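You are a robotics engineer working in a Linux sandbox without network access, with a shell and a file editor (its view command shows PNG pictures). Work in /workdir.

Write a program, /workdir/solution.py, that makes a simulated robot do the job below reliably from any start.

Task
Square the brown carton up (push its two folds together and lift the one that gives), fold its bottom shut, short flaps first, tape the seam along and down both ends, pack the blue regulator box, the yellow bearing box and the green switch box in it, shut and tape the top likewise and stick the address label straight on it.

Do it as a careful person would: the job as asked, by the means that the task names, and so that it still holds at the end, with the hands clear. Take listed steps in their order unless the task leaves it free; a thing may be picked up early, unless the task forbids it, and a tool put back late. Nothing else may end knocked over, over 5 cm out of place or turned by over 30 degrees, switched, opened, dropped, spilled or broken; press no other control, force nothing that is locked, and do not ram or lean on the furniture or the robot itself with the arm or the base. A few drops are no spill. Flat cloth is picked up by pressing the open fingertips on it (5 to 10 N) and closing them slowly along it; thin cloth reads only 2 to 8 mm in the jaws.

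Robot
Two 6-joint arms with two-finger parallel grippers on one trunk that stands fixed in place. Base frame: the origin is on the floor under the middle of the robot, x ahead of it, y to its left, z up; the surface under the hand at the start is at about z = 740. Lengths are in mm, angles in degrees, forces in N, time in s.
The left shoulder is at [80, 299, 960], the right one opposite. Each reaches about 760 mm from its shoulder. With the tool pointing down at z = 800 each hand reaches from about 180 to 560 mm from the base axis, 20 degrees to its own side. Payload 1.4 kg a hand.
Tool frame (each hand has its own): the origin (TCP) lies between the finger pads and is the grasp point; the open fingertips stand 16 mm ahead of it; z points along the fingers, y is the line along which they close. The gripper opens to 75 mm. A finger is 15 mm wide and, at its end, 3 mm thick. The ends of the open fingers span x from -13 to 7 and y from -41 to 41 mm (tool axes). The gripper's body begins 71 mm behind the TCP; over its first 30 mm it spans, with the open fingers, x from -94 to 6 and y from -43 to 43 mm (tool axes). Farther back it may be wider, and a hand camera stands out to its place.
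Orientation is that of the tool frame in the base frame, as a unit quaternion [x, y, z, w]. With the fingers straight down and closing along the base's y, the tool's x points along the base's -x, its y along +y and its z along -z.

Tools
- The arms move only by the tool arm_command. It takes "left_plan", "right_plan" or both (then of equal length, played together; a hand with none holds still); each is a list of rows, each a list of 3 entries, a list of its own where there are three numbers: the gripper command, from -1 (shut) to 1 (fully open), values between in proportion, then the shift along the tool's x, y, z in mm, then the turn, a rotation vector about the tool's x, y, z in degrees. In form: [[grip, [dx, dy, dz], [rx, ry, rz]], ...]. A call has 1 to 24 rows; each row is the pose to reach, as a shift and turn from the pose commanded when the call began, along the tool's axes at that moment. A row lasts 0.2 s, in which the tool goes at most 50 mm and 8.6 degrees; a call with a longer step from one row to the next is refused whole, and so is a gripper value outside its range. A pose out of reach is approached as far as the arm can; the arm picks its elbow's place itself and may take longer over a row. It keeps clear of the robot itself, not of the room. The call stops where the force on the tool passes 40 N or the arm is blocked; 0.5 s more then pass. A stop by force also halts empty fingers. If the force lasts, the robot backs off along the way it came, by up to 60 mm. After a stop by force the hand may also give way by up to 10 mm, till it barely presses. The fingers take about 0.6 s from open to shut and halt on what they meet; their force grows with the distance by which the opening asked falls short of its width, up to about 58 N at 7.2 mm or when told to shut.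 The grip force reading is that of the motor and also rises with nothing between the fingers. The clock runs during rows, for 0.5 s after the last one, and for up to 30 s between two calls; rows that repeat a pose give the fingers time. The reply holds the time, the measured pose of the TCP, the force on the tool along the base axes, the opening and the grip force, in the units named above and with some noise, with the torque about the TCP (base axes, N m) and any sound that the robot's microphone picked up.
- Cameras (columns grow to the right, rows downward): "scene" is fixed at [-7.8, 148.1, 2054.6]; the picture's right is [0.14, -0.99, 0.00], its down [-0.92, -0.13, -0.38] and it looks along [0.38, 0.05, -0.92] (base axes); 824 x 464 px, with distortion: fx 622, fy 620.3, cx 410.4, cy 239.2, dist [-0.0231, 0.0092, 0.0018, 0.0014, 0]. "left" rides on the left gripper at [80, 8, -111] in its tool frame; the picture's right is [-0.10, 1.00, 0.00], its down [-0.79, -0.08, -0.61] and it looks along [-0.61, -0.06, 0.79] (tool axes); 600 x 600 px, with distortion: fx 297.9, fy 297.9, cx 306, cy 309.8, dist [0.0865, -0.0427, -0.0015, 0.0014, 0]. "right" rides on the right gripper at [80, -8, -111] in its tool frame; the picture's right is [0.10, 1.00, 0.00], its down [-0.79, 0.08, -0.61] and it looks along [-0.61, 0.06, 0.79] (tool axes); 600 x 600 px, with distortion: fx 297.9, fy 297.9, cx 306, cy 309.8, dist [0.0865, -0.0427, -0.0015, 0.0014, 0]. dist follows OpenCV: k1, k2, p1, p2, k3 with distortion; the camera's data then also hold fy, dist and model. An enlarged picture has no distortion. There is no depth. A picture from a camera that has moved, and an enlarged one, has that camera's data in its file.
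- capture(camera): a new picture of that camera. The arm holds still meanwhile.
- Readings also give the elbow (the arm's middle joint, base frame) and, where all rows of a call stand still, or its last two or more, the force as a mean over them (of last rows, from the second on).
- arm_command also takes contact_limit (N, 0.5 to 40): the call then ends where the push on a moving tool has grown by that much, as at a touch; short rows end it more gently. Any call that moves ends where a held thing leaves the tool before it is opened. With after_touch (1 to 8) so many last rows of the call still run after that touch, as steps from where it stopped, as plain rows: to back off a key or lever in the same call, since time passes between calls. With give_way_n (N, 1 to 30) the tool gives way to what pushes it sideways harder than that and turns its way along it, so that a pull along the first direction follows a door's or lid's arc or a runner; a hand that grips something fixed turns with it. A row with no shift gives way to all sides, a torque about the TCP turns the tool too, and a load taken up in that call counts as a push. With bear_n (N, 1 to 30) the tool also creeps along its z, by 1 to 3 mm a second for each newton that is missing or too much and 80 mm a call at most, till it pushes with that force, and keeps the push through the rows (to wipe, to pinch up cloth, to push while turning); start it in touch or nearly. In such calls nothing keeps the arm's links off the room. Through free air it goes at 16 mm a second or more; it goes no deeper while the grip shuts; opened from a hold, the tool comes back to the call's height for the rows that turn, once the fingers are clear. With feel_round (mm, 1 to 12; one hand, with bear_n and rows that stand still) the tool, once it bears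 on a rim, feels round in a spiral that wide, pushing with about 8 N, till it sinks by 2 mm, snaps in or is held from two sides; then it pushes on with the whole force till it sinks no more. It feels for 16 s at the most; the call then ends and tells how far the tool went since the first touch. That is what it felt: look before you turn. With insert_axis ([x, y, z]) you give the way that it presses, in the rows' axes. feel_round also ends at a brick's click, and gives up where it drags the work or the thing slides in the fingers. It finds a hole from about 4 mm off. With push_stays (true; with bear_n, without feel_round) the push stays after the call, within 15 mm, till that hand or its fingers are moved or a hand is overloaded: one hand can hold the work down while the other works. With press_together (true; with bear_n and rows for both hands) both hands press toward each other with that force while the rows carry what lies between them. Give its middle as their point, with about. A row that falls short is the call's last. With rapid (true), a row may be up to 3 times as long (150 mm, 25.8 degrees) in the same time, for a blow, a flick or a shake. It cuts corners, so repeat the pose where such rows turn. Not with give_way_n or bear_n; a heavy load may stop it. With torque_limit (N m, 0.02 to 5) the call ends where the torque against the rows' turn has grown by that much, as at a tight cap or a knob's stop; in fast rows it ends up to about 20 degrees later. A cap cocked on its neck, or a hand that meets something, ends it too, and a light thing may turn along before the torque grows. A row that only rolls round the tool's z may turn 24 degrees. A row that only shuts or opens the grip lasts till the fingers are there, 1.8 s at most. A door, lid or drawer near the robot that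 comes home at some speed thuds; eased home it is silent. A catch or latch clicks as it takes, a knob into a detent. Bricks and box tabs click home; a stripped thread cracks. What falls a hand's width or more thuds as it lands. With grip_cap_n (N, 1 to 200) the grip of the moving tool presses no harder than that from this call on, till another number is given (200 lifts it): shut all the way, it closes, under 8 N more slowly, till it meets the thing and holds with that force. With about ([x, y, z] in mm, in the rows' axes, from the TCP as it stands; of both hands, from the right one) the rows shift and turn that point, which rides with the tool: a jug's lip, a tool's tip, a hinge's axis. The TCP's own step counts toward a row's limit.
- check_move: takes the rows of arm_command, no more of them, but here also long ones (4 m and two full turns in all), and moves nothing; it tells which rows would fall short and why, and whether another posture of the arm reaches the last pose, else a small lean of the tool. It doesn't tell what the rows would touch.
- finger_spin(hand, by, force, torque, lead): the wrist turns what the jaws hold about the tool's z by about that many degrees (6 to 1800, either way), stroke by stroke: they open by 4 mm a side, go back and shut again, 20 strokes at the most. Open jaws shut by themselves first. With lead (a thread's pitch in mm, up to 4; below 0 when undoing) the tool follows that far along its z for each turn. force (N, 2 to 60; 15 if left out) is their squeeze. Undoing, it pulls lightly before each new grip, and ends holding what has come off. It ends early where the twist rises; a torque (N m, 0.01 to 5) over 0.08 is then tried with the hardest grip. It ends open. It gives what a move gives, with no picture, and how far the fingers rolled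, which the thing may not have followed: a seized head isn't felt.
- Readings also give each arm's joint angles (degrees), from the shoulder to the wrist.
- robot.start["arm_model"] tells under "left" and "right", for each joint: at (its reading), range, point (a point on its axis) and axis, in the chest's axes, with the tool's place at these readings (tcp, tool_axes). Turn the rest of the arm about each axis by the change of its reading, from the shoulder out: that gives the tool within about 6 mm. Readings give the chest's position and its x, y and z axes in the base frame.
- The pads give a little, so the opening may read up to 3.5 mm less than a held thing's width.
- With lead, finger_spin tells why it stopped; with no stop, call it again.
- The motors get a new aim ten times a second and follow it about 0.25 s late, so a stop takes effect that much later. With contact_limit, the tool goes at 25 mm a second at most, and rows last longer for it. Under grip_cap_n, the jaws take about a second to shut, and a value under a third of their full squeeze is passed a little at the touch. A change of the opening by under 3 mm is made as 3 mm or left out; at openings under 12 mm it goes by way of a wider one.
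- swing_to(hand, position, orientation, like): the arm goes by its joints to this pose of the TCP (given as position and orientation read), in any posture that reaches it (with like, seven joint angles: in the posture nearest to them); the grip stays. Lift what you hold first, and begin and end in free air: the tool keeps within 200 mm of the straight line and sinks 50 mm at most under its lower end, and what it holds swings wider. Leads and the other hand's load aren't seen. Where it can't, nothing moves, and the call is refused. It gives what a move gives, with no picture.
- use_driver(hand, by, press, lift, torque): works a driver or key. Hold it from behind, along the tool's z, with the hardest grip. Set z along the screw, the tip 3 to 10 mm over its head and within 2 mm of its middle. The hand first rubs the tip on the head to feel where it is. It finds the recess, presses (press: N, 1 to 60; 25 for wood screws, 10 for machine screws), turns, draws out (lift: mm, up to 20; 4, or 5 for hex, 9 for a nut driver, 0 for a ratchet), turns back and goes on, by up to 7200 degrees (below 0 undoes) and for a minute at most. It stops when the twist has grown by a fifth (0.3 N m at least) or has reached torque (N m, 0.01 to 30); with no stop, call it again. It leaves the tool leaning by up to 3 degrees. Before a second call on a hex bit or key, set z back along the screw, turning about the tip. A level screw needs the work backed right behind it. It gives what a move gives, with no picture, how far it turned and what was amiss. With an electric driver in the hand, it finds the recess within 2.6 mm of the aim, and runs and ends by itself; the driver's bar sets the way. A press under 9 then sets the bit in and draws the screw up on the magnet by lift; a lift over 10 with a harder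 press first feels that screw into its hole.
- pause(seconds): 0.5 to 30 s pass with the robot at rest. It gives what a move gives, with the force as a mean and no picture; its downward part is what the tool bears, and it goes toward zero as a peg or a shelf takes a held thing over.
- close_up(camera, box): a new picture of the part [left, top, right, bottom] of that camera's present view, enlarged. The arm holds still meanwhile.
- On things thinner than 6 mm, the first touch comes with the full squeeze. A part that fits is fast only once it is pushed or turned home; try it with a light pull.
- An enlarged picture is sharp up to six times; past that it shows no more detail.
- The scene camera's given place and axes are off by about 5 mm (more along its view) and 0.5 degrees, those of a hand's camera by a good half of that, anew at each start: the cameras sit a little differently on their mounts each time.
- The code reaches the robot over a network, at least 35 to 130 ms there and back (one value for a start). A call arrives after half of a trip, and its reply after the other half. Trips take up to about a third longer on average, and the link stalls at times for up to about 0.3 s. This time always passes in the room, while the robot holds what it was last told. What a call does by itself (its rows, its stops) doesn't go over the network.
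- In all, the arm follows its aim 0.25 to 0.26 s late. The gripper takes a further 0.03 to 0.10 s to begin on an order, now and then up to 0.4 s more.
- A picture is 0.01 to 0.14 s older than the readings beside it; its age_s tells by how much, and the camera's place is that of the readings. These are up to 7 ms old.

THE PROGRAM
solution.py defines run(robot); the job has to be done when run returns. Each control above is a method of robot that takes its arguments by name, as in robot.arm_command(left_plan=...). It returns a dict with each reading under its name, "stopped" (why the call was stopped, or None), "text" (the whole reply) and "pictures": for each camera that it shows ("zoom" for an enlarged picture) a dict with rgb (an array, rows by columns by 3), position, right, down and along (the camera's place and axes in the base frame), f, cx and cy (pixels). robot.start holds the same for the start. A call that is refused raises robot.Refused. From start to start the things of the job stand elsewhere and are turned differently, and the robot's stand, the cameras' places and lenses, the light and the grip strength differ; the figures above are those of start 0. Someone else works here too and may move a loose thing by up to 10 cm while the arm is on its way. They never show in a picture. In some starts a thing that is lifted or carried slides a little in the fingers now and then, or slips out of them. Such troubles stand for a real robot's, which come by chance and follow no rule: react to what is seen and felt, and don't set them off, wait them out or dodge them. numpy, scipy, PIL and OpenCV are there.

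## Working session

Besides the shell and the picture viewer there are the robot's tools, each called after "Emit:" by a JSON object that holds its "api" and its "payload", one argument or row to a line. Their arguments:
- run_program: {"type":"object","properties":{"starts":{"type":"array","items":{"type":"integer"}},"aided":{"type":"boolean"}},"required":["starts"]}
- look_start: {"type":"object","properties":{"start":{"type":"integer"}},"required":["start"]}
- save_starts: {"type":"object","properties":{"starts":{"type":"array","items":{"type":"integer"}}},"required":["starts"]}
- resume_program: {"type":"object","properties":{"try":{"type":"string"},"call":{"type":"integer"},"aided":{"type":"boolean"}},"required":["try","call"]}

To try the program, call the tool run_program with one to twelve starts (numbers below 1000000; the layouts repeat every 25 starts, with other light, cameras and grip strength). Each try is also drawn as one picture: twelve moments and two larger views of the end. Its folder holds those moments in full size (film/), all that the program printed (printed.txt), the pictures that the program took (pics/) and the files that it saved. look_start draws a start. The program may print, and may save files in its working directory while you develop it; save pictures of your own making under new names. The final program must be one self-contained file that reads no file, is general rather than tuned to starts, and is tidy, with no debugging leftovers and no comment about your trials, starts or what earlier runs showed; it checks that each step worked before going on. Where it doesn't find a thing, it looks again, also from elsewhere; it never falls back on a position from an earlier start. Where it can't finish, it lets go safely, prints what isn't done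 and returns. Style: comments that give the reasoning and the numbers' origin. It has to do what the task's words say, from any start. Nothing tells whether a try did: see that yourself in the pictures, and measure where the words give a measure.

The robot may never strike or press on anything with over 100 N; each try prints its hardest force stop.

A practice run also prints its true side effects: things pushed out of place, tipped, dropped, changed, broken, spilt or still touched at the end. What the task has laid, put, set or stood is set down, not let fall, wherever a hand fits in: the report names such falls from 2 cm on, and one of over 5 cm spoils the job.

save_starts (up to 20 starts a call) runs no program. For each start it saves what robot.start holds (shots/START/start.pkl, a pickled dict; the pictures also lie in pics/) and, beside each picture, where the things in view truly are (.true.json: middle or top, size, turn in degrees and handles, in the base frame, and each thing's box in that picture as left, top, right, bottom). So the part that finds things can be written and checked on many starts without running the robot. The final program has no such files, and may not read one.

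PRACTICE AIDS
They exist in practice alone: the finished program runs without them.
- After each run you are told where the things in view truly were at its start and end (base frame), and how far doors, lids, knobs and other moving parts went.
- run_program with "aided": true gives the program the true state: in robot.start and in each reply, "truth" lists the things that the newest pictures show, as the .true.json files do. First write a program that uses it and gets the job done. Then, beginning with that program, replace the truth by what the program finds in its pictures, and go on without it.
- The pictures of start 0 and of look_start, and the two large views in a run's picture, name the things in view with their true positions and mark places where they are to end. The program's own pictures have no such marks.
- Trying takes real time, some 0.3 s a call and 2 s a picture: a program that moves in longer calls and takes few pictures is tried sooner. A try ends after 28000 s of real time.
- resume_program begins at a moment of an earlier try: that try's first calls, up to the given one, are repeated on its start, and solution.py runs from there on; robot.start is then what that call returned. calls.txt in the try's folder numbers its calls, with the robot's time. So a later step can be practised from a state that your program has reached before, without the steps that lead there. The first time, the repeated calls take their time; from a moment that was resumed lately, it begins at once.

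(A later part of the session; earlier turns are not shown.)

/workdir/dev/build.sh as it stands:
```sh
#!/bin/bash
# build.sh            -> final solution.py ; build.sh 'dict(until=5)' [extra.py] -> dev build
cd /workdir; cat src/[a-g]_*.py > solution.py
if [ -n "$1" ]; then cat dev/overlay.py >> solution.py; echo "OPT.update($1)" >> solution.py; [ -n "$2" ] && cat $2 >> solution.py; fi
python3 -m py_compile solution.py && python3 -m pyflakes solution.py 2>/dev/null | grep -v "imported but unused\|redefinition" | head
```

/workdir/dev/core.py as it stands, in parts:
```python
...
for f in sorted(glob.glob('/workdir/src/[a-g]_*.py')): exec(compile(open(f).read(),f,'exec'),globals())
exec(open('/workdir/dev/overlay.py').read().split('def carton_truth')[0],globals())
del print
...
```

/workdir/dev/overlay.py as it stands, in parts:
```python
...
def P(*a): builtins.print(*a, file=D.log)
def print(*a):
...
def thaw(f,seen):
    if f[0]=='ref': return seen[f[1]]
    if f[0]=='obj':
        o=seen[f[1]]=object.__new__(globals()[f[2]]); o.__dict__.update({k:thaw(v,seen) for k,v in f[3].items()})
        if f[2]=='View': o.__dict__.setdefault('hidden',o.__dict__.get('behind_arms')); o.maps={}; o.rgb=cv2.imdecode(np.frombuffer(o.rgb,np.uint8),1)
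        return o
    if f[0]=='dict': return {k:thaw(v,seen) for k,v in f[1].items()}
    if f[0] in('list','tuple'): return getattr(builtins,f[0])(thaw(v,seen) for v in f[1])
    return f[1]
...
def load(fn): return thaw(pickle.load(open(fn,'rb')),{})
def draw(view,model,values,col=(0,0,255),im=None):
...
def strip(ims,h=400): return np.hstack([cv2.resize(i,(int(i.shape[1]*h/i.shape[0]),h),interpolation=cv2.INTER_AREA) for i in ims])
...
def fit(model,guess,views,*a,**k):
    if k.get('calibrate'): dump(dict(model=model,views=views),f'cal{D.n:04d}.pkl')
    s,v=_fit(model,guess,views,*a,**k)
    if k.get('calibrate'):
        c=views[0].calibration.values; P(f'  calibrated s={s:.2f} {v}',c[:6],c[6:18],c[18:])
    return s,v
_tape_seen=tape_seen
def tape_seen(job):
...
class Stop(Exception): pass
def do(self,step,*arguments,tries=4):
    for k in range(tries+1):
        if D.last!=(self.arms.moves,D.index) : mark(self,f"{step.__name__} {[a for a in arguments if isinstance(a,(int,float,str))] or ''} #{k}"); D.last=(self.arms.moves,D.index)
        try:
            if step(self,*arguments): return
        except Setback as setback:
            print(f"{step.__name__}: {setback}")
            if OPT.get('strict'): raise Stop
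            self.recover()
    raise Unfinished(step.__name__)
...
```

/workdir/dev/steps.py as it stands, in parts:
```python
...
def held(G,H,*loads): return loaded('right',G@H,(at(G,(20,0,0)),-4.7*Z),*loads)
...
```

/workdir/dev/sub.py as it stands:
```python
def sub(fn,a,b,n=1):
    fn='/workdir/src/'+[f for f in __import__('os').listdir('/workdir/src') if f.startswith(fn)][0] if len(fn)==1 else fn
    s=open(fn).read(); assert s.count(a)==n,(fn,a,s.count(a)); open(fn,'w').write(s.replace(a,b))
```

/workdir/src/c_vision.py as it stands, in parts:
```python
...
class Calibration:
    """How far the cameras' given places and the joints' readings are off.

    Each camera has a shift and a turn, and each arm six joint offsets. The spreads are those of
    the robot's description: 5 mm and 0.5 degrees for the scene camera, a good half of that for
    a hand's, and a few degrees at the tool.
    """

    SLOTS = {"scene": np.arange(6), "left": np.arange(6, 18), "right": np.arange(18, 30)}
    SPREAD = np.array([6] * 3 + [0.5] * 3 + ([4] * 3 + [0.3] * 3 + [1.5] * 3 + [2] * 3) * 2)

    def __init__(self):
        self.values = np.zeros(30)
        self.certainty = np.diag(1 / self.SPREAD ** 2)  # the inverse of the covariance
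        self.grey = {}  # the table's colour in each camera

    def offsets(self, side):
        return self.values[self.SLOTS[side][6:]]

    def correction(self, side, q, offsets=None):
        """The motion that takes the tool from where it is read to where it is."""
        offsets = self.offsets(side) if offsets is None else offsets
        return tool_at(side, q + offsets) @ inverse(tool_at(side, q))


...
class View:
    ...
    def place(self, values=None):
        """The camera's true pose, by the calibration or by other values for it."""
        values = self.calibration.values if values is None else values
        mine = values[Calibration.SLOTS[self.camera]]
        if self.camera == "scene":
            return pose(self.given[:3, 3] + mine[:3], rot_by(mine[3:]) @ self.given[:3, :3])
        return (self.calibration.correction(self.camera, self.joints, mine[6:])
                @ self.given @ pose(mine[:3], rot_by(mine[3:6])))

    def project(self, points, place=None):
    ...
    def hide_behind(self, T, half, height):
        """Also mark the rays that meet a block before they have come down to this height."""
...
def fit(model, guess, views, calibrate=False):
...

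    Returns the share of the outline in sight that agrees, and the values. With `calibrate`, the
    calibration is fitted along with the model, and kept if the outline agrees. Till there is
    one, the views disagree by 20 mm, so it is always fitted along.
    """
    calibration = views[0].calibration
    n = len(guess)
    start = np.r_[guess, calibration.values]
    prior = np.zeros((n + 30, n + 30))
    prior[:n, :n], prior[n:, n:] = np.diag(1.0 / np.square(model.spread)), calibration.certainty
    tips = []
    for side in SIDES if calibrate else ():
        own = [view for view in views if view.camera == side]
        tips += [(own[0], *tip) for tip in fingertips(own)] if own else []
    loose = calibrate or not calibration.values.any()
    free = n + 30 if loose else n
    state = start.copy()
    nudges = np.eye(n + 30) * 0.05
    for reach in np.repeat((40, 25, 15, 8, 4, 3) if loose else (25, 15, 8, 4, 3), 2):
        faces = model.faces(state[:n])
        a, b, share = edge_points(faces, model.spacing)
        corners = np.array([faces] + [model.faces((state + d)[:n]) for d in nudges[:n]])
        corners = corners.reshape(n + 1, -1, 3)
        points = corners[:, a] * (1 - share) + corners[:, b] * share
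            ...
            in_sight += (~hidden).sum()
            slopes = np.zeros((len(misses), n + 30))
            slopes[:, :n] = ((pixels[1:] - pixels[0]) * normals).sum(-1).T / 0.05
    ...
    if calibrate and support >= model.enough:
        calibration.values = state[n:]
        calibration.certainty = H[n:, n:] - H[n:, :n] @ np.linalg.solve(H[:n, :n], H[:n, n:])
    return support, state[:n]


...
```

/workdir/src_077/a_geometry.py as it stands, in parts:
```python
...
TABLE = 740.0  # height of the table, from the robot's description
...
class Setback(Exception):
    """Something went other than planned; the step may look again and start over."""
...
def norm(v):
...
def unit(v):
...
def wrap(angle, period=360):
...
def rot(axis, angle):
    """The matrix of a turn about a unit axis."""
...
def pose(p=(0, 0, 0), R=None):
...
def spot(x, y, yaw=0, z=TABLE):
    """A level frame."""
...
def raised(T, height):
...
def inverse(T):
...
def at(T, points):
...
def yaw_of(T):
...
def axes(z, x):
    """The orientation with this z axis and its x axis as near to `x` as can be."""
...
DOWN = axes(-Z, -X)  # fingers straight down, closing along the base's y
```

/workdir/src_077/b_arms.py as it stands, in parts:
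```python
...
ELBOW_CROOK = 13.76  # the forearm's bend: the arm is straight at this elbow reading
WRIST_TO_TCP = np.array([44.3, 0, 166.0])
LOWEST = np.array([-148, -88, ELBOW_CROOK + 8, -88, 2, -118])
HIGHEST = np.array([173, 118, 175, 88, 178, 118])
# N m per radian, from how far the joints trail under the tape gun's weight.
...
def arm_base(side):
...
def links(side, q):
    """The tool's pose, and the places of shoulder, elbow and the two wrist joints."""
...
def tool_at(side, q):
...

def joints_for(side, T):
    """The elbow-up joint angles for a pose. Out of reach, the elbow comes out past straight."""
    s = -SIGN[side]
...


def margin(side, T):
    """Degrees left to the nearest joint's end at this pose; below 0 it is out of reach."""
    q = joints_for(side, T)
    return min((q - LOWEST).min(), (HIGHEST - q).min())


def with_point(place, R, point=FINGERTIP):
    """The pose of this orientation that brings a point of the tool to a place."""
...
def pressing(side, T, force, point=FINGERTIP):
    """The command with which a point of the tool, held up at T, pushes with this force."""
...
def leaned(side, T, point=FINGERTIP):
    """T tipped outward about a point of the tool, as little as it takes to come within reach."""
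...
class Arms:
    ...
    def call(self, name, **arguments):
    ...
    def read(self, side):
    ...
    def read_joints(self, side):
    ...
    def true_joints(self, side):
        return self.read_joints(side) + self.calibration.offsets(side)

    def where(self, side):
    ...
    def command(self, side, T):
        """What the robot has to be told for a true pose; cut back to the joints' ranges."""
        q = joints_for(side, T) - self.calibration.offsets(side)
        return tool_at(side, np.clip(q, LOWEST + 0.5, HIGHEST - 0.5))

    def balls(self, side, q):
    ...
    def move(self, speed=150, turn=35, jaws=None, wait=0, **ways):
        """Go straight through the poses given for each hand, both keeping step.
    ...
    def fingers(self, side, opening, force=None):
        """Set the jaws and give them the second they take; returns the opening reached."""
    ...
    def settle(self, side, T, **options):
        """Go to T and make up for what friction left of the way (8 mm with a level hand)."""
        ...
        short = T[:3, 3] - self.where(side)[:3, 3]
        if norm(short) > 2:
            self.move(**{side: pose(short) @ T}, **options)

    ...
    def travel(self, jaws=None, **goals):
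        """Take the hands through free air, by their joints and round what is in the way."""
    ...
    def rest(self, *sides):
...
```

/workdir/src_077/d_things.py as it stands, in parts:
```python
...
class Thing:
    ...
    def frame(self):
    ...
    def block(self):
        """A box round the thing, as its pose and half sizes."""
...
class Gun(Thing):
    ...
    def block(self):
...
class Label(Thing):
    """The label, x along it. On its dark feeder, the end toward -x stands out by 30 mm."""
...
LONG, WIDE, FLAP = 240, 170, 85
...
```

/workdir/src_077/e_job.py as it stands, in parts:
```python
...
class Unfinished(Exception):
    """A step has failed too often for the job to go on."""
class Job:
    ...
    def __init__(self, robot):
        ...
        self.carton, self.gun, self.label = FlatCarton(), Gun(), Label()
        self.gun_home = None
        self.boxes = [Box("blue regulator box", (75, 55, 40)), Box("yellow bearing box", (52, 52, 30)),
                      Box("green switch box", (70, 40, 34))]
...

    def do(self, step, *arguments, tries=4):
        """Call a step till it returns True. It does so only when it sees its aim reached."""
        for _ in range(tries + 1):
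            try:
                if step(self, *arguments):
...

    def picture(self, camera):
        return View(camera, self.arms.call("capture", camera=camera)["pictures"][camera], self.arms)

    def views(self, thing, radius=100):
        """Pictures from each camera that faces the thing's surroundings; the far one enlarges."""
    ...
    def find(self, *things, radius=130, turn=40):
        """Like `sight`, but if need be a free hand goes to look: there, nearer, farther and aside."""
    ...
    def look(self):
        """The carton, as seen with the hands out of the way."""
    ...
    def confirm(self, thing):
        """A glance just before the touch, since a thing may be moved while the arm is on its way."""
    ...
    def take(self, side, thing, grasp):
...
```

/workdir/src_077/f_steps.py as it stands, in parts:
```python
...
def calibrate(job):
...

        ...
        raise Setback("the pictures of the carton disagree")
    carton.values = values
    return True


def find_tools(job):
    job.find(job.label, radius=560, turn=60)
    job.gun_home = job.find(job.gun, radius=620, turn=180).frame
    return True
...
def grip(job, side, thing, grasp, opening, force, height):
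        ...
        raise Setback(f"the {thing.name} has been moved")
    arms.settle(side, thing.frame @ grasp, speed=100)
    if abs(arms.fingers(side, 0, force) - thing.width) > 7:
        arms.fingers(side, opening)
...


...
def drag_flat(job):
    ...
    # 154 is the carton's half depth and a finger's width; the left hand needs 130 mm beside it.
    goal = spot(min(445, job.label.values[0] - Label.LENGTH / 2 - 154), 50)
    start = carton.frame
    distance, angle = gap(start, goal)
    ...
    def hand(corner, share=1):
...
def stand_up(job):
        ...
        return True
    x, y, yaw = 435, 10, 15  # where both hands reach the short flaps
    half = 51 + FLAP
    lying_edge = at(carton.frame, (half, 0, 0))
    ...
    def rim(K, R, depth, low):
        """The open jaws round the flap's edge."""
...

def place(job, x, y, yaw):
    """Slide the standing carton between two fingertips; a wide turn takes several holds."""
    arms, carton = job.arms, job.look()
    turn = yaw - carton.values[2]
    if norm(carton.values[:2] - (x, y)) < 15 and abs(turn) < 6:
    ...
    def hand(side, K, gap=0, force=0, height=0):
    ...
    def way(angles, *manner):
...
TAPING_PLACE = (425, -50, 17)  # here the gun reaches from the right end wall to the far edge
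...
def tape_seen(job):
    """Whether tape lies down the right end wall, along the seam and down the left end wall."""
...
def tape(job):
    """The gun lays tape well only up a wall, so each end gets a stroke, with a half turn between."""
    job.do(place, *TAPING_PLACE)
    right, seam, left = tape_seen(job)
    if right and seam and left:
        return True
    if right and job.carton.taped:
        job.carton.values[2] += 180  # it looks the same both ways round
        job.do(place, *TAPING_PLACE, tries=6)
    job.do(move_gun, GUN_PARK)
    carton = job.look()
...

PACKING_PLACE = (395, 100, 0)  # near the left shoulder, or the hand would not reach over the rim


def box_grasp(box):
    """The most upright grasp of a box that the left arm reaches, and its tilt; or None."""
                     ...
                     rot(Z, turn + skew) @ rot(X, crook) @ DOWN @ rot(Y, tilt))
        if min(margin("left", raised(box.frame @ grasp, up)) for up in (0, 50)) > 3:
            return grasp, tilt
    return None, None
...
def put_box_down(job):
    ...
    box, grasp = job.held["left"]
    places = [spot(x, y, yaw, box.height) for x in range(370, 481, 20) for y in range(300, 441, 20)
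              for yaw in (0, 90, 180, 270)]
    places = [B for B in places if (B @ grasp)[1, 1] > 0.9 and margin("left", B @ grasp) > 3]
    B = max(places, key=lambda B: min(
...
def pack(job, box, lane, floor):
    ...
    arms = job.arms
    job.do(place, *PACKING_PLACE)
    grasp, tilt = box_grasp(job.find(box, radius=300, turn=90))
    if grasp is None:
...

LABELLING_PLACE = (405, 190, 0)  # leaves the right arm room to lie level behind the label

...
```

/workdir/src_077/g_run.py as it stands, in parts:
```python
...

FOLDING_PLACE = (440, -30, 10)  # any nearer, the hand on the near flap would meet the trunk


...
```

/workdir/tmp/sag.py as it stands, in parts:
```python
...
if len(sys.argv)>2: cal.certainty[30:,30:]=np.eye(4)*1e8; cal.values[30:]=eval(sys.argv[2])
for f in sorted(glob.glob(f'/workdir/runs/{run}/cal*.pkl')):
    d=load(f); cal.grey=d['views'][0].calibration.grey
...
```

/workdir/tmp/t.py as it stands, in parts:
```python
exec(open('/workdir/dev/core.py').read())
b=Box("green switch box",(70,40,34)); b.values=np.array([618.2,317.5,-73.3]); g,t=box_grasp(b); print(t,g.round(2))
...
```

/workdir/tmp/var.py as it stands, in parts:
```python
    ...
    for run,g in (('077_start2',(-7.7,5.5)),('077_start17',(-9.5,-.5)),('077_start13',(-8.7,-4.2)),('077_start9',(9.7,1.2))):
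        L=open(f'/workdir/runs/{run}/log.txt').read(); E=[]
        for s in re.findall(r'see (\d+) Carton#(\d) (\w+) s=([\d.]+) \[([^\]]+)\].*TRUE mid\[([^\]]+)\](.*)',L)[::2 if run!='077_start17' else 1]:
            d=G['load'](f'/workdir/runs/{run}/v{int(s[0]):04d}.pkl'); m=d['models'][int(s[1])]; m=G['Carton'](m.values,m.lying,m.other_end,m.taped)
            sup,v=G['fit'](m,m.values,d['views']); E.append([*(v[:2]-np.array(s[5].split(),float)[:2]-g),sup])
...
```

View /workdir/tmp/m.png

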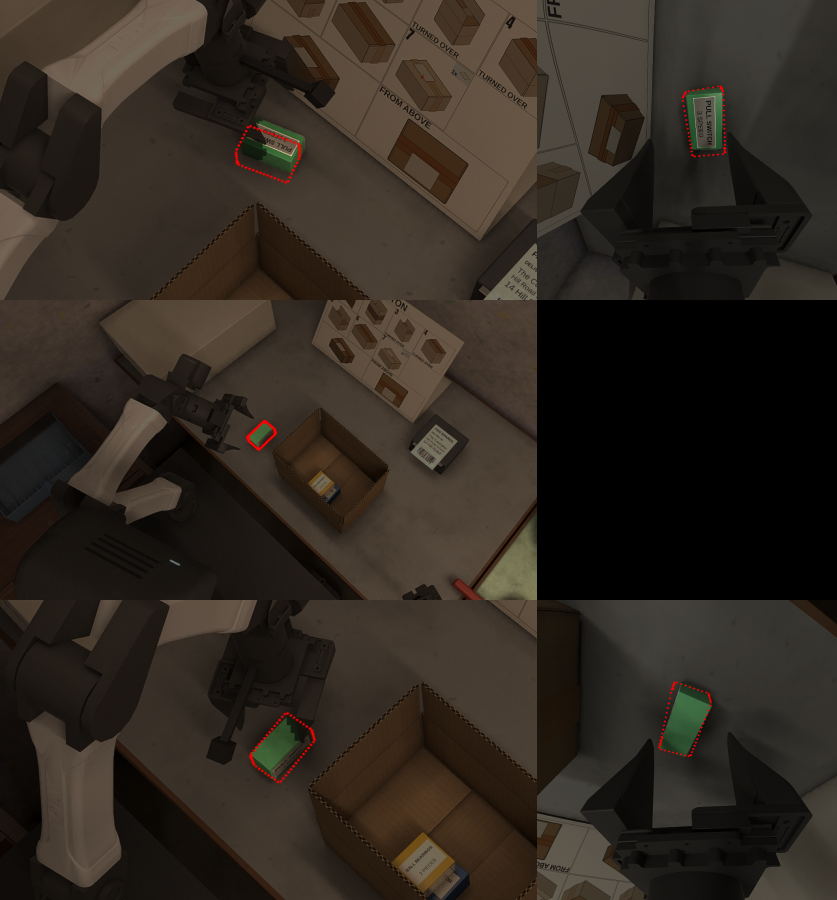

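```bash
cd /workdir; python3 - <<'EOF'
import pickle
st=pickle.load(open('/workdir/shots/0/start.pkl','rb')); print([j['range'] for j in st['arm_model']['left']['joints']] if 'joints' in st['arm_model']['left'] else st['arm_model']['left'])
EOF
cat > tmp/ed.py <<'EOF'
exec(open('/workdir/dev/sub.py').read())
# ---- sag
sub('b','''LOWEST = np.array([-148, -88, ELBOW_CROOK + 8, -88, 2, -118])
''','''# The elbow stays 15 degrees bent; any straighter, the robot may bend it the wrong way.
LOWEST = np.array([-148, -88, ELBOW_CROOK + 15, -88, 2, -118])
''')
sub('b','''def joints_for(side, T):
''','''def own_weight(side, q):
    """The torques on the three parallel joints from 8 N at elbow and wrist and 10 N in the hand."""
    T, points = links(side, q)
    out = np.vstack([points[:3], at(T, (-44, 0, -100))]) @ unit(points[0] - arm_base(side))
    return np.maximum(np.triu(np.ones((3, 4))), 0) * (out - out[:3, None]) @ (0, 8, 8, 10) / 1000


def joints_for(side, T):
'''.replace('np.maximum(np.triu(np.ones((3, 4))), 0) * (out - out[:3, None])','np.triu(out - out[:3, None])'))
sub('b','''        return self.read_joints(side) + self.calibration.offsets(side)
''','''        q = self.read_joints(side)
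        return q + self.calibration.offsets(side, q)
''')
sub('b','''        q = joints_for(side, T) - self.calibration.offsets(side)
        return tool_at(side, np.clip(q, LOWEST + 0.5, HIGHEST - 0.5))
''','''        q = joints_for(side, T)
        return tool_at(side, np.clip(q - self.calibration.offsets(side, q), LOWEST, HIGHEST))
''')
sub('b','''        if norm(short) > 2:
''','''        if norm(short) > 25:
            raise Setback(f"something is in the {side} hand's way")
        if norm(short) > 2:
''')
sub('c','''    a hand's, and a few degrees at the tool.
    """

    SLOTS = {"scene": np.arange(6), "left": np.arange(6, 18), "right": np.arange(18, 30)}
    SPREAD = np.array([6] * 3 + [0.5] * 3 + ([4] * 3 + [0.3] * 3 + [1.5] * 3 + [2] * 3) * 2)

    def __init__(self):
        self.values = np.zeros(30)
''','''    a hand's, and a few degrees at the tool. The last three values, shared by the arms, are the
    degrees per N m by which their own weight bends them; a stretched arm hangs 11 mm lower for it.
    """

    SLOTS = {"scene": np.r_[0:6], "left": np.r_[6:18, 30:33], "right": np.r_[18:33]}
    SPREAD = np.array([6] * 3 + [0.5] * 3 + ([4] * 3 + [0.3] * 3 + [1.5] * 3 + [2] * 3) * 2
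                      + [0.04, 0.03, 0.1])

    def __init__(self):
        self.values, self.made = np.r_[np.zeros(30), 0.06, 0.1, 0.3], False
''')
sub('c','''    def offsets(self, side):
        return self.values[self.SLOTS[side][6:]]

    def correction(self, side, q, offsets=None):
        """The motion that takes the tool from where it is read to where it is."""
        offsets = self.offsets(side) if offsets is None else offsets
        return tool_at(side, q + offsets) @ inverse(tool_at(side, q))
''','''    def offsets(self, side, q, values=None):
        mine = (self.values if values is None else values)[self.SLOTS[side]]
        return mine[6:12] + np.r_[0, mine[12:] * own_weight(side, q), 0, 0]

    def correction(self, side, q, values=None):
        """The motion that takes the tool from where it is read to where it is."""
        return tool_at(side, q + self.offsets(side, q, values)) @ inverse(tool_at(side, q))
''')
sub('c','self.joints, mine[6:])','self.joints, values)')
sub('c','''    prior = np.zeros((n + 30, n + 30))
''','''    prior = np.zeros((len(start), len(start)))
''')
sub('c','''    loose = calibrate or not calibration.values.any()
    free = n + 30 if loose else n
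''','''    loose = calibrate or not calibration.made
    free = len(start) if loose else n
''')
sub('c','np.eye(n + 30)','np.eye(len(start))')
sub('c','(len(misses), n + 30)','(len(misses), len(start))')
sub('c','''        calibration.values = state[n:]
''','''        calibration.values, calibration.made = state[n:], True
''')
# ---- edge
sub('e','''        self.gun_home = None
''','''        self.gun_home, self.edge = None, None
''')
sub('e','''    def do(self, step, *arguments, tries=4):
        """Call a step till it returns True. It does so only when it sees its aim reached."""
        for _ in range(tries + 1):
''','''    def do(self, step, *arguments):
        """Call a step till it returns True. It does so only when it sees its aim reached."""
        for _ in range(7):
''')
sub('e','''    def picture(self, camera):
''','''    def on_table(self, x, y, room):
        """This x, or the greater one at which a place is `room` inside the table's near edge."""
        return x + max(room - at(inverse(self.edge), (x, y, TABLE))[0], 0) / self.edge[0, 0]

    def picture(self, camera):
''')
sub('f','''    carton.values = values
    return True
''','''    carton.values = values
    if job.edge is None:
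        for view in views:
            view.hide_behind(*carton.block(), TABLE)
        job.edge = table_edge(views)
    return True
''')
sub('f','''    goal = spot(min(445, job.label.values[0] - Label.LENGTH / 2 - 154), 50)
''','''    goal = spot(min(job.on_table(445, 0, 85), job.label.values[0] - Label.LENGTH / 2 - 154), 50)
''')
sub('f','''    x, y, yaw = 435, 10, 15  # where both hands reach the short flaps
''','''    x, y, yaw = job.on_table(435, 10, 110), 10, 15  # where both hands reach the short flaps
''')
sub('f','''def place(job, x, y, yaw):
    """Slide the standing carton between two fingertips; a wide turn takes several holds."""
    arms, carton = job.arms, job.look()
''','''def place(job, x, y, yaw, room=100):
    """Slide the standing carton between two fingertips; a wide turn takes several holds.

    Its middle stays `room` inside the table's edge. A flap that it stands on would drop over that.
    """
    arms, carton = job.arms, job.look()
    x = job.on_table(x, y, room)
''')
sub('g','''FOLDING_PLACE = (440, -30, 10)  # any nearer, the hand on the near flap would meet the trunk
''','''# Any nearer, the hand on the near flap would meet the trunk. Folding draws it 25 mm toward the edge.
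FOLDING_PLACE = (440, -30, 10, 125)
''')
sub('f','''    job.do(place, *TAPING_PLACE)
    right, seam, left = tape_seen(job)
    if right and seam and left:
        return True
    if right and job.carton.taped:
        job.carton.values[2] += 180  # it looks the same both ways round
        job.do(place, *TAPING_PLACE, tries=6)
''','''    if job.look().taped:
        if not tape_seen(job)[0]:
            job.do(place, *TAPING_PLACE)  # where the cameras see both ends
        right, seam, left = tape_seen(job)
        if right and seam and left:
            return True
        if right:
            job.carton.values[2] += 180  # it looks the same both ways round
    job.do(place, *TAPING_PLACE)
''')
sub('f','''PACKING_PLACE = (395, 100, 0)  # near the left shoulder, or the hand would not reach over the rim


''','')
sub('f','''    job.do(place, *PACKING_PLACE)
''','''    # Within 390 mm of the left shoulder, or the hand would not reach over the rim.
    x = job.on_table(395, 100, 60)
    job.do(place, x, min(100 + 1.8 * (x - 395), 170), 0, 60)
''')
sub('f','''for up in (0, 50)) > 3:
            return grasp, tilt''','''for up in (0, 50)) > 5:
            return grasp, tilt''')
sub('f','''    places = [spot(x, y, yaw, box.height) for x in range(370, 481, 20) for y in range(300, 441, 20)
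              for yaw in (0, 90, 180, 270)]
''','''    places = [spot(job.on_table(x, y, 55), y, yaw, box.height) for x in range(370, 481, 20)
              for y in range(300, 461, 20) for yaw in (0, 90, 180, 270)]
''')
# ---- grip
sub('f','''    arms.settle(side, thing.frame @ grasp, speed=100)
''','''    arms.move(**{side: leaned(side, raised(thing.frame @ grasp, height - 10))})
    arms.settle(side, thing.frame @ grasp, speed=70)
''')
# ---- label
s=open('/workdir/src/f_steps.py').read(); i=s.index('LABELLING_PLACE =')
s=s[:i]+'''LABELLING_PLACE = (405, 230, 0, 75)  # leaves the right arm room to lie low behind the label


def at_label(L, along, height):
    """The right hand with its jaws above and below the label's plane, so far from its near end.

    It points 25 degrees down, which keeps its camera above the carton's top.
    """
    return L @ pose((along - Label.LENGTH / 2, 0, height), rot(Y, 25) @ axes(X, Y))


def peel_label(job):
    """Pinch the end that stands out of the feeder and draw the label straight off."""
    arms, label = job.arms, job.label
    if job.held["right"]:
        arms.rest("right")
        if fit(label, label.values, job.views(label))[0] < label.enough:
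            return True
        job.held["right"], arms.carried["right"] = None, np.zeros((0, 4))
    L = job.find(label).frame
    arms.travel(right=at_label(L, -63, 60), jaws={"right": 36})
    job.confirm(label)
    arms.settle("right", at_label(L, -40, 5))
    arms.settle("right", at_label(L, 0, 5), speed=50)
    arms.fingers("right", 0, 200)
    job.take("right", label, at_label(pose(), 0, 0))
    arms.move(right=[at_label(L, -back, height)
                     for back, height in ((33, 10), (73, 20), (113, 35), (133, 100))], speed=40)
    arms.blocks["feeder"] = label.block()


def stick_label(job):
    """Lay the label along the middle of the near long flap and press it on with the left hand."""
    arms, S = job.arms, job.look().frame
    L = S @ pose((-FLAP / 2, 0, 0), rot(Z, 90))

    def thumb(along, height, force=0):
        R = S[:3, :3] @ rot(X, -25) @ axes(-Z, Y)
        return pressing("left", with_point(at(L, (along, 0, height)), R), -force * Z)

    if not job.held["right"]:
        label = job.find(Label((*L[:2, 3], yaw_of(L)), L[2, 3]), radius=60)
        if abs(wrap(label.values[2] - yaw_of(L), 180)) > 8:
            raise Unfinished("the label, which is on but askew")
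        return True
    # It droops by 20 degrees, and is drawn 15 mm toward the hand as it is laid down.
    arms.travel(right=at_label(L, 37, 110))
    job.confirm(job.carton)
    arms.settle("right", at_label(L, 37, 85), speed=50)
    arms.move(right=[at_label(L, *stage) for stage in ((26, 50), (18, 28), (15, 10))], speed=30)
    arms.travel(left=thumb(35, 60), jaws={"left": 45})
    arms.move(left=[thumb(35, 10), thumb(35, 0), thumb(35, 0, 8)], speed=50)
    job.held["right"], arms.carried["right"] = None, np.zeros((0, 4))
    arms.fingers("right", 12)
    arms.move(right=[at_label(L, -15, 16), at_label(L, -40, 40)], speed=30)
    arms.move(right=at_label(L, -170, 100))
    arms.move(left=[thumb(35, 0), thumb(35, 25)] + [
        thumb(along, height, force) for along in (0, -40)
        for height, force in ((25, 0), (0, 0), (0, 8), (0, 0), (25, 0))], speed=50)
    arms.move(left=thumb(-40, 80))
'''
open('/workdir/src/f_steps.py','w').write(s)
# ---- dev
o='/workdir/dev/overlay.py'
sub(o,'''        if f[2]=='View': o.__dict__''','''        if f[2]=='Calibration' and len(o.values)==30:
            c=Calibration(); c.made=bool(o.values.any()); c.values=np.r_[o.values,0,0,0]; c.certainty[:30,:30]=o.certainty; c.grey=o.grey; o.__dict__=c.__dict__
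        if f[2]=='View': o.__dict__''')
sub(o,'''def do(self,step,*arguments,tries=4):
    for k in range(tries+1):''','''def do(self,step,*arguments):
    for k in range(7):''')
sub(o,"c[:6],c[6:18],c[18:])","c[:6],c[6:18],c[18:30],c[30:]*100)")
sub(o,'''_tape_seen=tape_seen''','''_table_edge=table_edge
def table_edge(v):
    r=_table_edge(v); P('  edge',r[:2,3],yaw_of(r)); return r
_tape_seen=tape_seen''')
EOF
python3 tmp/ed.py && dev/build.sh; cat > tmp/recal.py <<'EOF'
exec(open('/workdir/dev/core.py').read())
import sys,re
for run in sys.argv[1:]:
    cal=Calibration()
    for f in sorted(glob.glob(f'/workdir/runs/{run}/cal*.pkl')):
        d=load(f); cal.grey=d['views'][0].calibration.grey
        for w in d['views']: w.calibration=cal
        s,v=fit(d['model'],d['model'].values,d['views'],True)
    print(run,round(s,2),cal.values[30:].round(2).tolist(),cal.values[:6],cal.values[12:18],cal.values[24:30])
    L=open(f'/workdir/runs/{run}/log.txt').read(); out={}
    for s in re.findall(r'see (\d+) (Carton|Box|Label|Gun)#(\d) (\w+) s=([\d.]+) \[([^\]]+)\].*TRUE (?:mid)?\[([^\]]+)\](.*)',L):
        if int(s[0])<105 or 'old' in s[7] or s[1]=='Carton' and int(s[0])%3: continue
        d=load(f'/workdir/runs/{run}/v{int(s[0]):04d}.pkl'); m=d['models'][int(s[2])]
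        for w in d['views']: w.calibration=cal
        o=np.array(s[5].split(),float); sup,v=fit(m,o,d['views']); t=np.array(s[6].replace(',',' ').split(),float)
        out.setdefault(s[1],[]).append((s[0],s[3],sup,float(s[4]),*(v[:2]-t[:2]),*(o[:2]-t[:2])))
    for k,r in out.items():
        A=np.array([x[2:] for x in r])
        if k=='Carton': print('  ',k,A.mean(0).round(2).tolist(),A.std(0)[2:].round(1))
        else: print('  ',k,' '.join(f'{x[0]}{x[1]}:{x[2]:.2f}/{x[3]:.2f}({x[4]:.0f},{x[5]:.0f})/({x[6]:.0f},{x[7]:.0f})' for x in r))
EOF
export OMP_NUM_THREADS=1 OPENBLAS_NUM_THREADS=1; (python3 tmp/recal.py 077_start2 077_start17 > tmp/b1.txt 2>&1 &  python3 tmp/recal.py 077_start13 077_start9 > tmp/b2.txt 2>&1; wait); cat tmp/b1.txt tmp/b2.txt
```

```text
{'at': [2.57, -3.28, 0.0, 97.81, 85.61, 89.77, 2.57], 'range': [[-148.0, 173.0], [-88.0, 118.0], [0.0, 0.0], [2.0, 175.0], [-88.0, 88.0], [2.0, 178.0], [-118.0, 118.0]], 'point': [[60.0, 300.0, -40.9], [80.0, 299.1, 0.0], [80.0, 299.1, 0.0], [64.9, 299.8, 263.6], [313.6, 288.6, 304.0], [352.9, 286.8, 229.9], [313.3, 288.5, 194.7]], 'axis': [[0.0, 0.0, -1.0], [0.0449, 0.999, 0.0], [0.0, 0.0, 0.0], [0.0449, 0.999, 0.0], [0.0449, 0.999, 0.0], [0.999, -0.0449, -0.0025], [0.0027, 0.004, 1.0]], 'slides': [False, False, False, False, False, False, False], 'tcp': [269.0, 288.0, 63.9], 'tool_axes': [[-1.0, 0.0001, 0.0027], [0.0, 1.0, -0.004], [-0.0027, -0.004, -1.0]]}
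077_start2 0.94 [0.06, 0.1, 0.32] [-3.5  3.  -1.2  0.2  0.5  1.1] [-1.6 -1.   0.8  1.6 -2.  -1.9] [ 0.5 -1.6  0.9 -0.5 -0.7  0.5]
   Carton [0.88, 0.81, -7.72, 5.94, -8.19, 5.21] [1.4 0.8 2.  1.3]
   Gun 257sr:0.70/0.64(-1,5)/(-0,4) 277sr:0.91/0.91(-0,10)/(-2,10) 378sr:0.70/0.63(-0,6)/(-0,5) 396sr:0.89/0.84(-1,10)/(-3,10) 722s:0.00/0.00(-3,10)/(-3,10) 725sr:0.70/0.63(-0,6)/(0,5) 745sr:0.91/0.86(-1,10)/(-2,10) 827s:0.00/0.00(-3,9)/(-3,9) 830sr:0.68/0.64(-0,6)/(0,5) 848sr:0.86/0.86(0,11)/(-2,10) 881s:0.00/0.00(-3,10)/(-3,10) 884sr:0.69/0.65(-0,6)/(-0,4) 902sr:0.85/0.85(-1,10)/(-2,9)
   Box 507s:0.61/0.61(-15,5)/(-14,4) 510sl:0.87/0.86(-16,5)/(-15,4) 529s:0.84/0.83(-13,9)/(-13,7) 533sl:0.94/0.76(-12,8)/(-6,7) 548s:0.89/0.87(-13,4)/(-13,3) 551sl:0.95/0.93(-13,3)/(-13,2) 569s:0.91/0.91(-15,7)/(-14,6) 573sl:0.88/0.88(-13,12)/(-10,13) 588s:0.88/0.88(-12,4)/(-12,2) 591sl:0.93/0.90(-12,3)/(-12,2)
   Label 953slr:0.88/0.87(-10,9)/(-11,7) 958slr:0.80/0.63(-8,9)/(-10,6)
077_start17 0.95 [0.06, 0.1, 0.29] [-1.2  0.2 -6.   0.1  0.5 -0.1] [ 0.8 -1.7  1.7 -0.3  1.3  0.5] [-0.7 -1.2  0.9  1.7 -1.6 -0.1]
   Carton [0.87, 0.77, -10.13, -0.88, -10.63, -0.33] [0.8 1.2 1.4 0.7]
077_start13 0.96 [0.08, 0.08, 0.26] [-6.   8.8 -0.2  0.1  0.2  0.1] [ 0.5 -1.3  1.   0.1 -0.4  2.3] [-1.6 -1.2  0.7  2.4 -1.9  0.1]
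   Carton [0.89, 0.85, -10.19, -3.19, -8.95, -4.65] [0.6 0.9 0.7 1. ]
   Gun 270sr:0.82/0.78(-17,-3)/(-16,-3) 366sr:0.83/0.80(-17,-4)/(-16,-4)
   Box 462s:0.95/0.95(-9,7)/(-7,4) 465sl:0.63/0.84(-10,-4)/(-7,-3) 484s:0.44/0.50(11,9)/(11,8) 487sl:0.61/0.62(-4,-4)/(-3,-4)
077_start9 0.95 [0.1, 0.09, 0.29] [  8.8   3.  -13.4   0.   -0.2   0.4] [ 0.1 -2.1  1.4 -3.9  0.9  1.1] [-2.  -0.9 -0.2 -2.  -4.2  0.5]
   Carton [0.93, 0.9, 9.15, 1.92, 9.48, 1.03] [0.3 0.8 0.6 0.9]
   Gun 280sr:0.80/0.80(7,3)/(7,2) 375sr:0.82/0.82(6,3)/(6,3)
   Box 470s:0.00/0.00(173,-110)/(173,-110) 473sl:0.68/0.69(9,0)/(10,1) 476sl:0.96/0.96(8,2)/(9,3) 495s:0.82/0.82(9,2)/(10,2) 498sl:0.91/0.91(10,-1)/(11,-2) 516s:0.88/0.88(9,2)/(10,2) 520sl:0.34/0.43(-5,-4)/(-4,-3) 535s:0.65/0.59(10,6)/(11,9) 539sl:0.58/0.66(10,4)/(13,3)
```

```bash
cd /workdir; cat > tmp/t.py <<'EOF'
exec(open('/workdir/dev/core.py').read())
cal=Calibration(); run='077_start9'
for f in sorted(glob.glob(f'/workdir/runs/{run}/cal*.pkl')):
    d=load(f); cal.grey=d['views'][0].calibration.grey
    for w in d['views']: w.calibration=cal
    s,v=fit(d['model'],d['model'].values,d['views'],True)
d=load('/workdir/runs/077_start9/v0520.pkl'); m=d['models'][0]; ims=[]
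for w in d['views']: w.calibration=cal
S,Lv=d['views']; T=cal.correction('left',Lv.joints)@Lv.tool
for w in d['views']:
    im=np.clip(w.rgb[...,::-1]*1.7,0,255).astype(np.uint8); im=draw(w,m,np.r_[617,318,-73],(0,255,0),im=im)
    for p in w.project(at(T,[(5,39.5,16),(5,-39.5,16),(80,8,-125),(6,43,-71),(6,-43,-71)])):
        if np.isfinite(p).all(): cv2.circle(im,tuple(p.astype(int)),4,(0,0,255),1)
    ims.append(im)
    print(fit(m,np.r_[617,318,-73],[w]))
cv2.imwrite('/workdir/tmp/m.png',strip(ims,600))
EOF
python3 tmp/t.py
```

```text
(np.float64(0.875), array([616.3, 317.1, -72.4]))
(np.float64(0.2830188679245283), array([608.2, 317.3, -89.7]))
```

View /workdir/tmp/m.png

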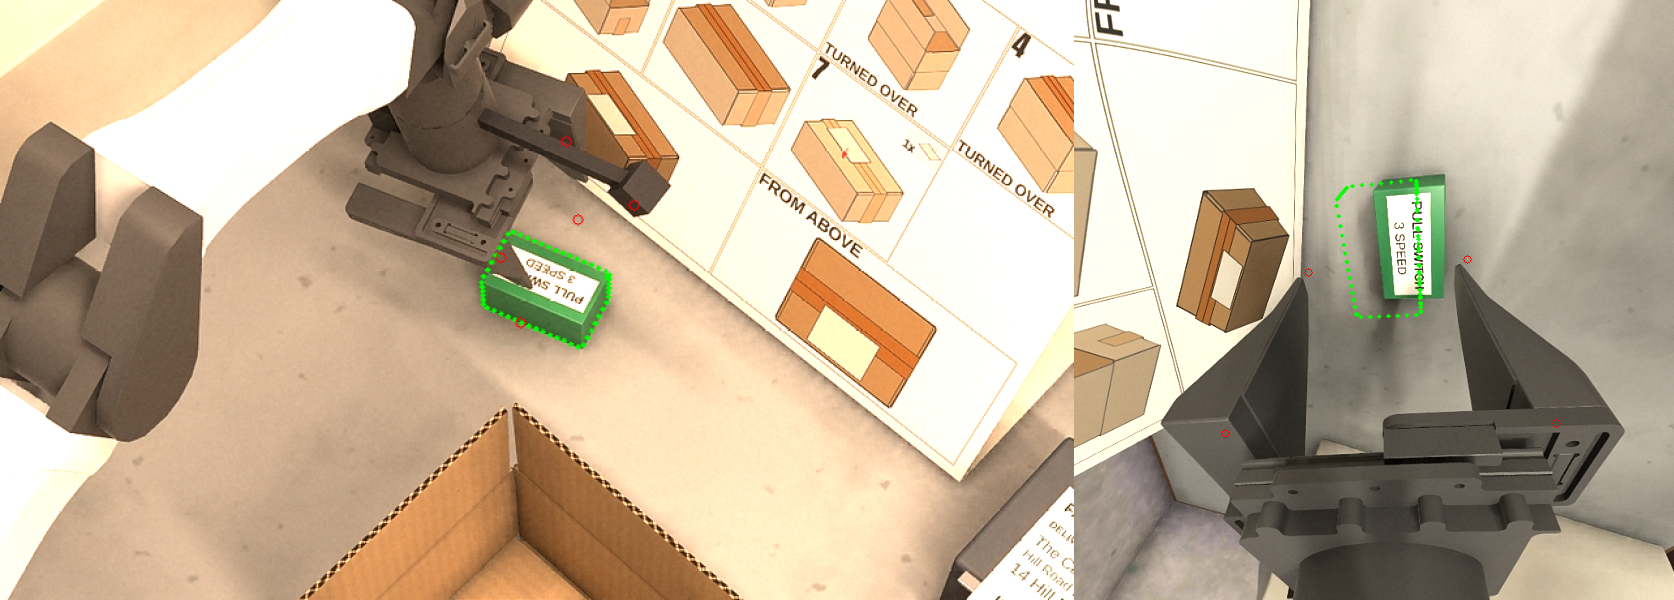

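```bash
cd /workdir; cat > tmp/x_far.py <<'EOF'
def t_far(job):
    arms=job.arms; box=job.boxes[2]; job.find(box,radius=300,turn=90); P(box.values)
    LOWEST[2]=ELBOW_CROOK+8.5
    grasp=pose((0,0,5),rot(X,5)@DOWN@rot(Y,5))
    g=np.array([[1,0,.087,0],[0,-1,.087,0],[.087,-.087,-1,5],[0,0,0,1.]]); g[:3,:3]=axes(g[:3,2],g[:3,0])
    box.values[2]=wrap(box.values[2]+73,180)-73
    def rep(tag):
        P(tag,'read',arms.read_joints('left'),'aim',joints_for('left',arms.aim['left']),'F',arms.reading['left_ft_force'],arms.reading['left_moment'])
    for back in (0,15,40):
        T=pose((-back,0,0))@raised(box.frame@g,50)
        arms.travel(jaws={'left':75},left=T); rep('hover')
        for k in range(2):
            v=job.views(box); rep('seen')
            for w in v: P('   ',w.camera,fit(box,box.values,[w]))
        cv2.imwrite(f'far{back}.jpg',strip([draw(w,box,box.values) for w in v]))
        arms.move(left=pose((-14,0,0))@raised(T,-12),speed=100); rep('down')
        arms.call('pause',seconds=1); rep('later')
        arms.rest('left')
    return True
def plan(job): return {'a':[(find_carton,),(calibrate,),(t_far,)]}
EOF
dev/build.sh 'dict(strict=1)' tmp/x_far.py
```

```text
(no output)
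```

Emit:
{"api": "run_program", "payload": {
  "starts": [9],
  "aided": true
}}

```text
start 9: the program ran to its end; ended at 137 s after 70 calls; force stops 0; side effects: none; picture: runs/078_start9/film.png
truly, at the start (base frame, mm): brown carton middle [405.0, 175.0, 742.0], turned -90.0 degrees; blue regulator box middle [307.0, 490.0, 760.0], turned 72.0 degrees; brown carton inside top [360.0, 175.0, 828.0], turned -90.0 degrees; yellow bearing box middle [430.0, 336.0, 755.0], turned 29.0 degrees; green switch box middle [608.0, 316.0, 757.0], turned 107.0 degrees; address label middle [640.0, -60.0, 815.0], turned -90.0 degrees; brown carton back bottom flap middle [311.0, 5.0, 752.0], turned to 0.0 degrees (shut 90.0, open 0.0); brown carton left bottom flap middle [315.0, 210.0, 749.0], turned to 0.0 degrees (shut 90.0, open 0.0); brown carton back wall middle [405.0, 5.0, 752.0], turned to 178.0 degrees (shut 90.0, open 0.0); brown carton front bottom flap middle [311.0, 175.0, 742.0], turned to 0.0 degrees (shut 90.0, open 0.0); brown carton left wall middle [405.0, 210.0, 749.0], turned to 2.0 degrees (shut 90.0, open 0.0); brown carton back top flap middle [499.0, 5.0, 752.0], turned to 0.0 degrees (shut 90.0, open 0.0); brown carton left top flap middle [495.0, 210.0, 749.0], turned to 0.0 degrees (shut 90.0, open 0.0); brown carton front top flap middle [499.0, 175.0, 742.0], turned to 0.0 degrees (shut 90.0, open 0.0); red tape gun middle [449.0, -246.0, 769.0], turned 10.0 degrees; label feeder middle [666.0, -60.0, 777.0], turned -90.0 degrees
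truly, at the end (base frame, mm): blue regulator box middle [307.0, 490.0, 760.0], turned 72.0 degrees; brown carton inside top [360.0, 175.0, 828.0], turned -90.0 degrees; yellow bearing box middle [430.0, 336.0, 755.0], turned 29.0 degrees; green switch box middle [608.0, 316.0, 757.0], turned 107.0 degrees; address label middle [640.0, -60.0, 815.0], turned -90.0 degrees; brown carton left bottom flap middle [315.0, 210.0, 749.0], turned to 0.0 degrees (shut 90.0, open 0.0); brown carton front bottom flap middle [311.0, 175.0, 742.0], turned to 0.0 degrees (shut 90.0, open 0.0); brown carton left wall middle [405.0, 210.0, 749.0], turned to 2.0 degrees (shut 90.0, open 0.0); red tape gun middle [449.0, -246.0, 769.0], turned 10.0 degrees; brown carton left top flap middle [495.0, 210.0, 749.0], turned to 0.0 degrees (shut 90.0, open 0.0); brown carton front top flap middle [499.0, 175.0, 742.0], turned to 0.0 degrees (shut 90.0, open 0.0); brown carton right bottom flap middle [315.0, -30.0, 745.0], turned to -0.0 degrees (shut 90.0, open 0.0); brown carton back bottom flap middle [311.0, 5.0, 752.0], turned to 0.0 degrees (shut 90.0, open 0.0); brown carton right wall middle [405.0, -30.0, 745.0], turned to 2.0 degrees (shut 90.0, open 0.0); brown carton back wall middle [405.0, 5.0, 752.0], turned to 178.0 degrees (shut 90.0, open 0.0); brown carton right top flap middle [495.0, -30.0, 745.0], turned to -0.0 degrees (shut 90.0, open 0.0)
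truly, parts that move: brown carton back bottom flap turns from 90 (shut) to 0 (open) degrees: 0 at the start, 0 to 0 on the way, 0 at the end; brown carton left bottom flap turns from 90 (shut) to 0 (open) degrees: 0 at the start, 0 to 0 on the way, 0 at the end; brown carton back wall turns from 90 (shut) to 0 (open) degrees: 178 at the start, 178 to 178 on the way, 178 at the end; brown carton front bottom flap turns from 90 (shut) to 0 (open) degrees: 0 at the start, 0 to 0 on the way, 0 at the end; brown carton left wall turns from 90 (shut) to 0 (open) degrees: 2 at the start, 2 to 2 on the way, 2 at the end; brown carton back top flap turns from 90 (shut) to 0 (open) degrees: 0 at the start, 0 to 0 on the way, 0 at the end; brown carton left top flap turns from 90 (shut) to 0 (open) degrees: 0 at the start, 0 to 0 on the way, 0 at the end; brown carton front top flap turns from 90 (shut) to 0 (open) degrees: 0 at the start, 0 to 0 on the way, 0 at the end
```

```bash
cd /workdir; d=$(ls -d runs/* | tail -1); grep -v "calibrate:\|look:" $d/log.txt | cut -c1-220 | tail -50; python3 dev/mont.py tmp/m.png 1 1 $d/far0.jpg $d/far15.jpg $d/far40.jpg
```

```text
STEP 1 t=1 [0] find_carton  #0
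    3 find_carton:1191 l tip[ 286  251 1026] e[-0  0 -3] r[0 1 0] F[ 0 -2 -1] o75.0 | r tip[ 288 -252 1029] e[ 2 -1  1] r[-0  0 -1] F[ 2 -1  2] o75.0
  see 8 FlatCarton#0 slr s=0.97 [408.2 170.4  -0.2] (1.3s) TRUE mid[405.  90. 747.] front[405.0, 175.0, 742.0] tilt0 yaw-90 in[360.0, 175.0, 828.0] 0 bw=178 lw=2 rw=2
STEP 9 t=14 [1] calibrate  #0
  see 12 FlatCarton#0 slr s=0.97 [408.3 169.7  -0.2] (1.1s) TRUE mid[405.  90. 747.] front[405.0, 175.0, 742.0] tilt0 yaw-90 in[360.0, 175.0, 828.0] 0 bw=178 lw=2 rw=2
  see 35 FlatCarton#0 slr s=0.97 [408.7 170.   -0.2] (0.7s) TRUE mid[405.  90. 747.] in[360.0, 175.0, 828.0] 0 bw=178 lw=2 rw=2
  calibrated s=0.92 [414.4 174.4  -0.1] [  6.4   3.5 -11.2  -0.1  -0.2   0.2] [ 1.2  1.7  0.1 -0.  -0.  -0.1  0.3 -2.   1.1 -3.7  0.8  1.1] [ 2.2  1.5  3.4 -0.2  0.   0.  -2.1 -0.9 -0.1 -2.  -4.3  1.2] [ 9.5  9.1 27.5]
  edge [232.   0.] 0.0
STEP 36 t=62 [2] t_far  #0
  see 37 Box#0 s s=0.88 [617.7 315.7 -73.2] (0.3s) TRUE [608.0, 316.0, 757.0] yaw107 tilt0
[617.7 315.7 -73.2]
    39 t_far:2097 l tip[622 319 800] e[3 1 3] r[-0 -1  0] F[ 7  1 -1] o75.0
hover read [-7.7 73.6 27.1 75.9 84.9 98.6] aim [-7.6 73.6 27.8 76.  85.1 98.8] F [6.6, 0.8, -1.3] [-0.07, 0.0, -0.01]
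seen read [-7.7 73.6 27.1 75.9 84.9 98.6] aim [-7.6 73.6 27.8 76.  85.1 98.8] F [6.6, 0.8, -1.3] [-0.07, 0.0, -0.01]
    scene (np.float64(0.8709677419354839), array([617. , 315. , -72.7]))
    left (np.float64(0.9384615384615385), array([623.1, 316.1, -73.3]))
seen read [-7.7 73.6 27.1 75.9 84.9 98.6] aim [-7.6 73.6 27.8 76.  85.1 98.8] F [6.6, 0.8, -1.3] [-0.07, 0.0, -0.01]
    scene (np.float64(0.8709677419354839), array([617. , 315. , -72.7]))
    left (np.float64(0.9384615384615385), array([622.9, 315.6, -73.3]))
    44 t_far:2102 l tip[612 319 787] e[7 1 3] r[-0 -2  0] F[5 1 0] o75.0
down read [-7.9 66.4 44.3 65.1 84.8 98.6] aim [-7.8 66.6 44.5 66.3 85.1 98.6] F [4.9, 0.8, 0.3] [-0.03, -0.06, 0.02]
later read [-7.9 65.4 44.9 65.9 84.8 98.6] aim [-7.8 66.6 44.5 66.3 85.1 98.6] F [-10.8, -1.6, 0.0] [-0.01, -0.09, -0.03]
    47 t_far:2104 l tip[ 289  252 1030] e[2 1 1] r[ 1 -0 -0] F[2 3 2] o75.0
    49 t_far:2097 l tip[602 318 801] e[-2  0  5] r[-0  0 -0] F[-13  -2   0] o75.0
hover read [-8.  65.1 43.5 69.  84.8 98.2] aim [-7.8 65.6 43.7 68.1 85.1 98.6] F [-13.4, -1.9, 0.0] [-0.04, 0.0, -0.07]
seen read [-8.  65.1 43.5 69.  84.8 98.2] aim [-7.8 65.6 43.7 68.1 85.1 98.6] F [-13.4, -1.9, 0.0] [-0.04, 0.0, -0.07]
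    scene (np.float64(0.875), array([616.9, 315. , -72.6]))
    left (np.float64(0.9130434782608695), array([619.3, 315.3, -73.1]))
seen read [-8.  65.1 43.5 69.  84.8 98.2] aim [-7.8 65.6 43.7 68.1 85.1 98.6] F [-13.4, -1.9, 0.0] [-0.04, 0.0, -0.07]
    scene (np.float64(0.875), array([616.9, 314.9, -72.6]))
    left (np.float64(0.9130434782608695), array([618.8, 315.1, -73.2]))
    54 t_far:2102 l tip[585 316 774] e[ -4  -1 -10] r[-0  1 -0] F[ 7  1 -1] o75.0
down read [-8.  62.4 54.8 61.5 84.8 98.1] aim [-8.  61.4 54.7 61.4 85.  98.4] F [6.6, 0.7, -1.2] [-0.03, 0.09, 0.01]
later read [-8.  62.4 54.8 61.6 84.8 98.1] aim [-8.  61.4 54.7 61.4 85.  98.4] F [1.2, 1.6, -1.4] [-0.04, 0.02, 0.0]
    57 t_far:2104 l tip[ 289  252 1030] e[2 1 1] r[ 0 -0  0] F[ 2 -0  3] o75.0
    59 t_far:2097 l tip[577 318 800] e[-2  0  4] r[-0 -0  0] F[-8 -2 -1] o75.0
hover read [-8.3 56.6 60.2 60.7 84.7 98.2] aim [-8.2 57.3 59.7 60.4 85.  98.2] F [-7.5, -1.6, -0.8] [-0.01, 0.01, -0.07]
seen read [-8.3 56.6 60.2 60.7 84.7 98.2] aim [-8.2 57.3 59.7 60.4 85.  98.2] F [-7.5, -1.6, -0.8] [-0.01, 0.01, -0.07]
    scene (np.float64(0.8571428571428571), array([617.2, 315. , -72.7]))
    left (np.float64(0.9090909090909091), array([617.6, 314.8, -73.3]))
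seen read [-8.3 56.6 60.2 60.7 84.7 98.2] aim [-8.2 57.3 59.7 60.4 85.  98.2] F [-7.5, -1.6, -0.8] [-0.01, 0.01, -0.07]
    scene (np.float64(0.8571428571428571), array([617.2, 315. , -72.8]))
    left (np.float64(0.9090909090909091), array([617.6, 314.7, -73.3]))
    64 t_far:2102 l tip[561 316 775] e[-4 -1 -9] r[-0  1  0] F[ 7  1 -1] o75.0
down read [-8.4 55.7 67.6 55.5 84.8 98.2] aim [-8.4 54.6 67.8 55.2 85.  98. ] F [7.1, 1.2, -0.9] [-0.07, 0.01, 0.0]
later read [-8.4 55.5 67.7 55.4 84.8 98.2] aim [-8.4 54.6 67.8 55.2 85.  98. ] F [5.0, 1.4, -1.9] [-0.05, 0.05, -0.01]
    67 t_far:2104 l tip[ 289  253 1030] e[2 2 2] r[ 1 -0  0] F[ 1 -2  1] o75.0
ALL DONE 136.6
```

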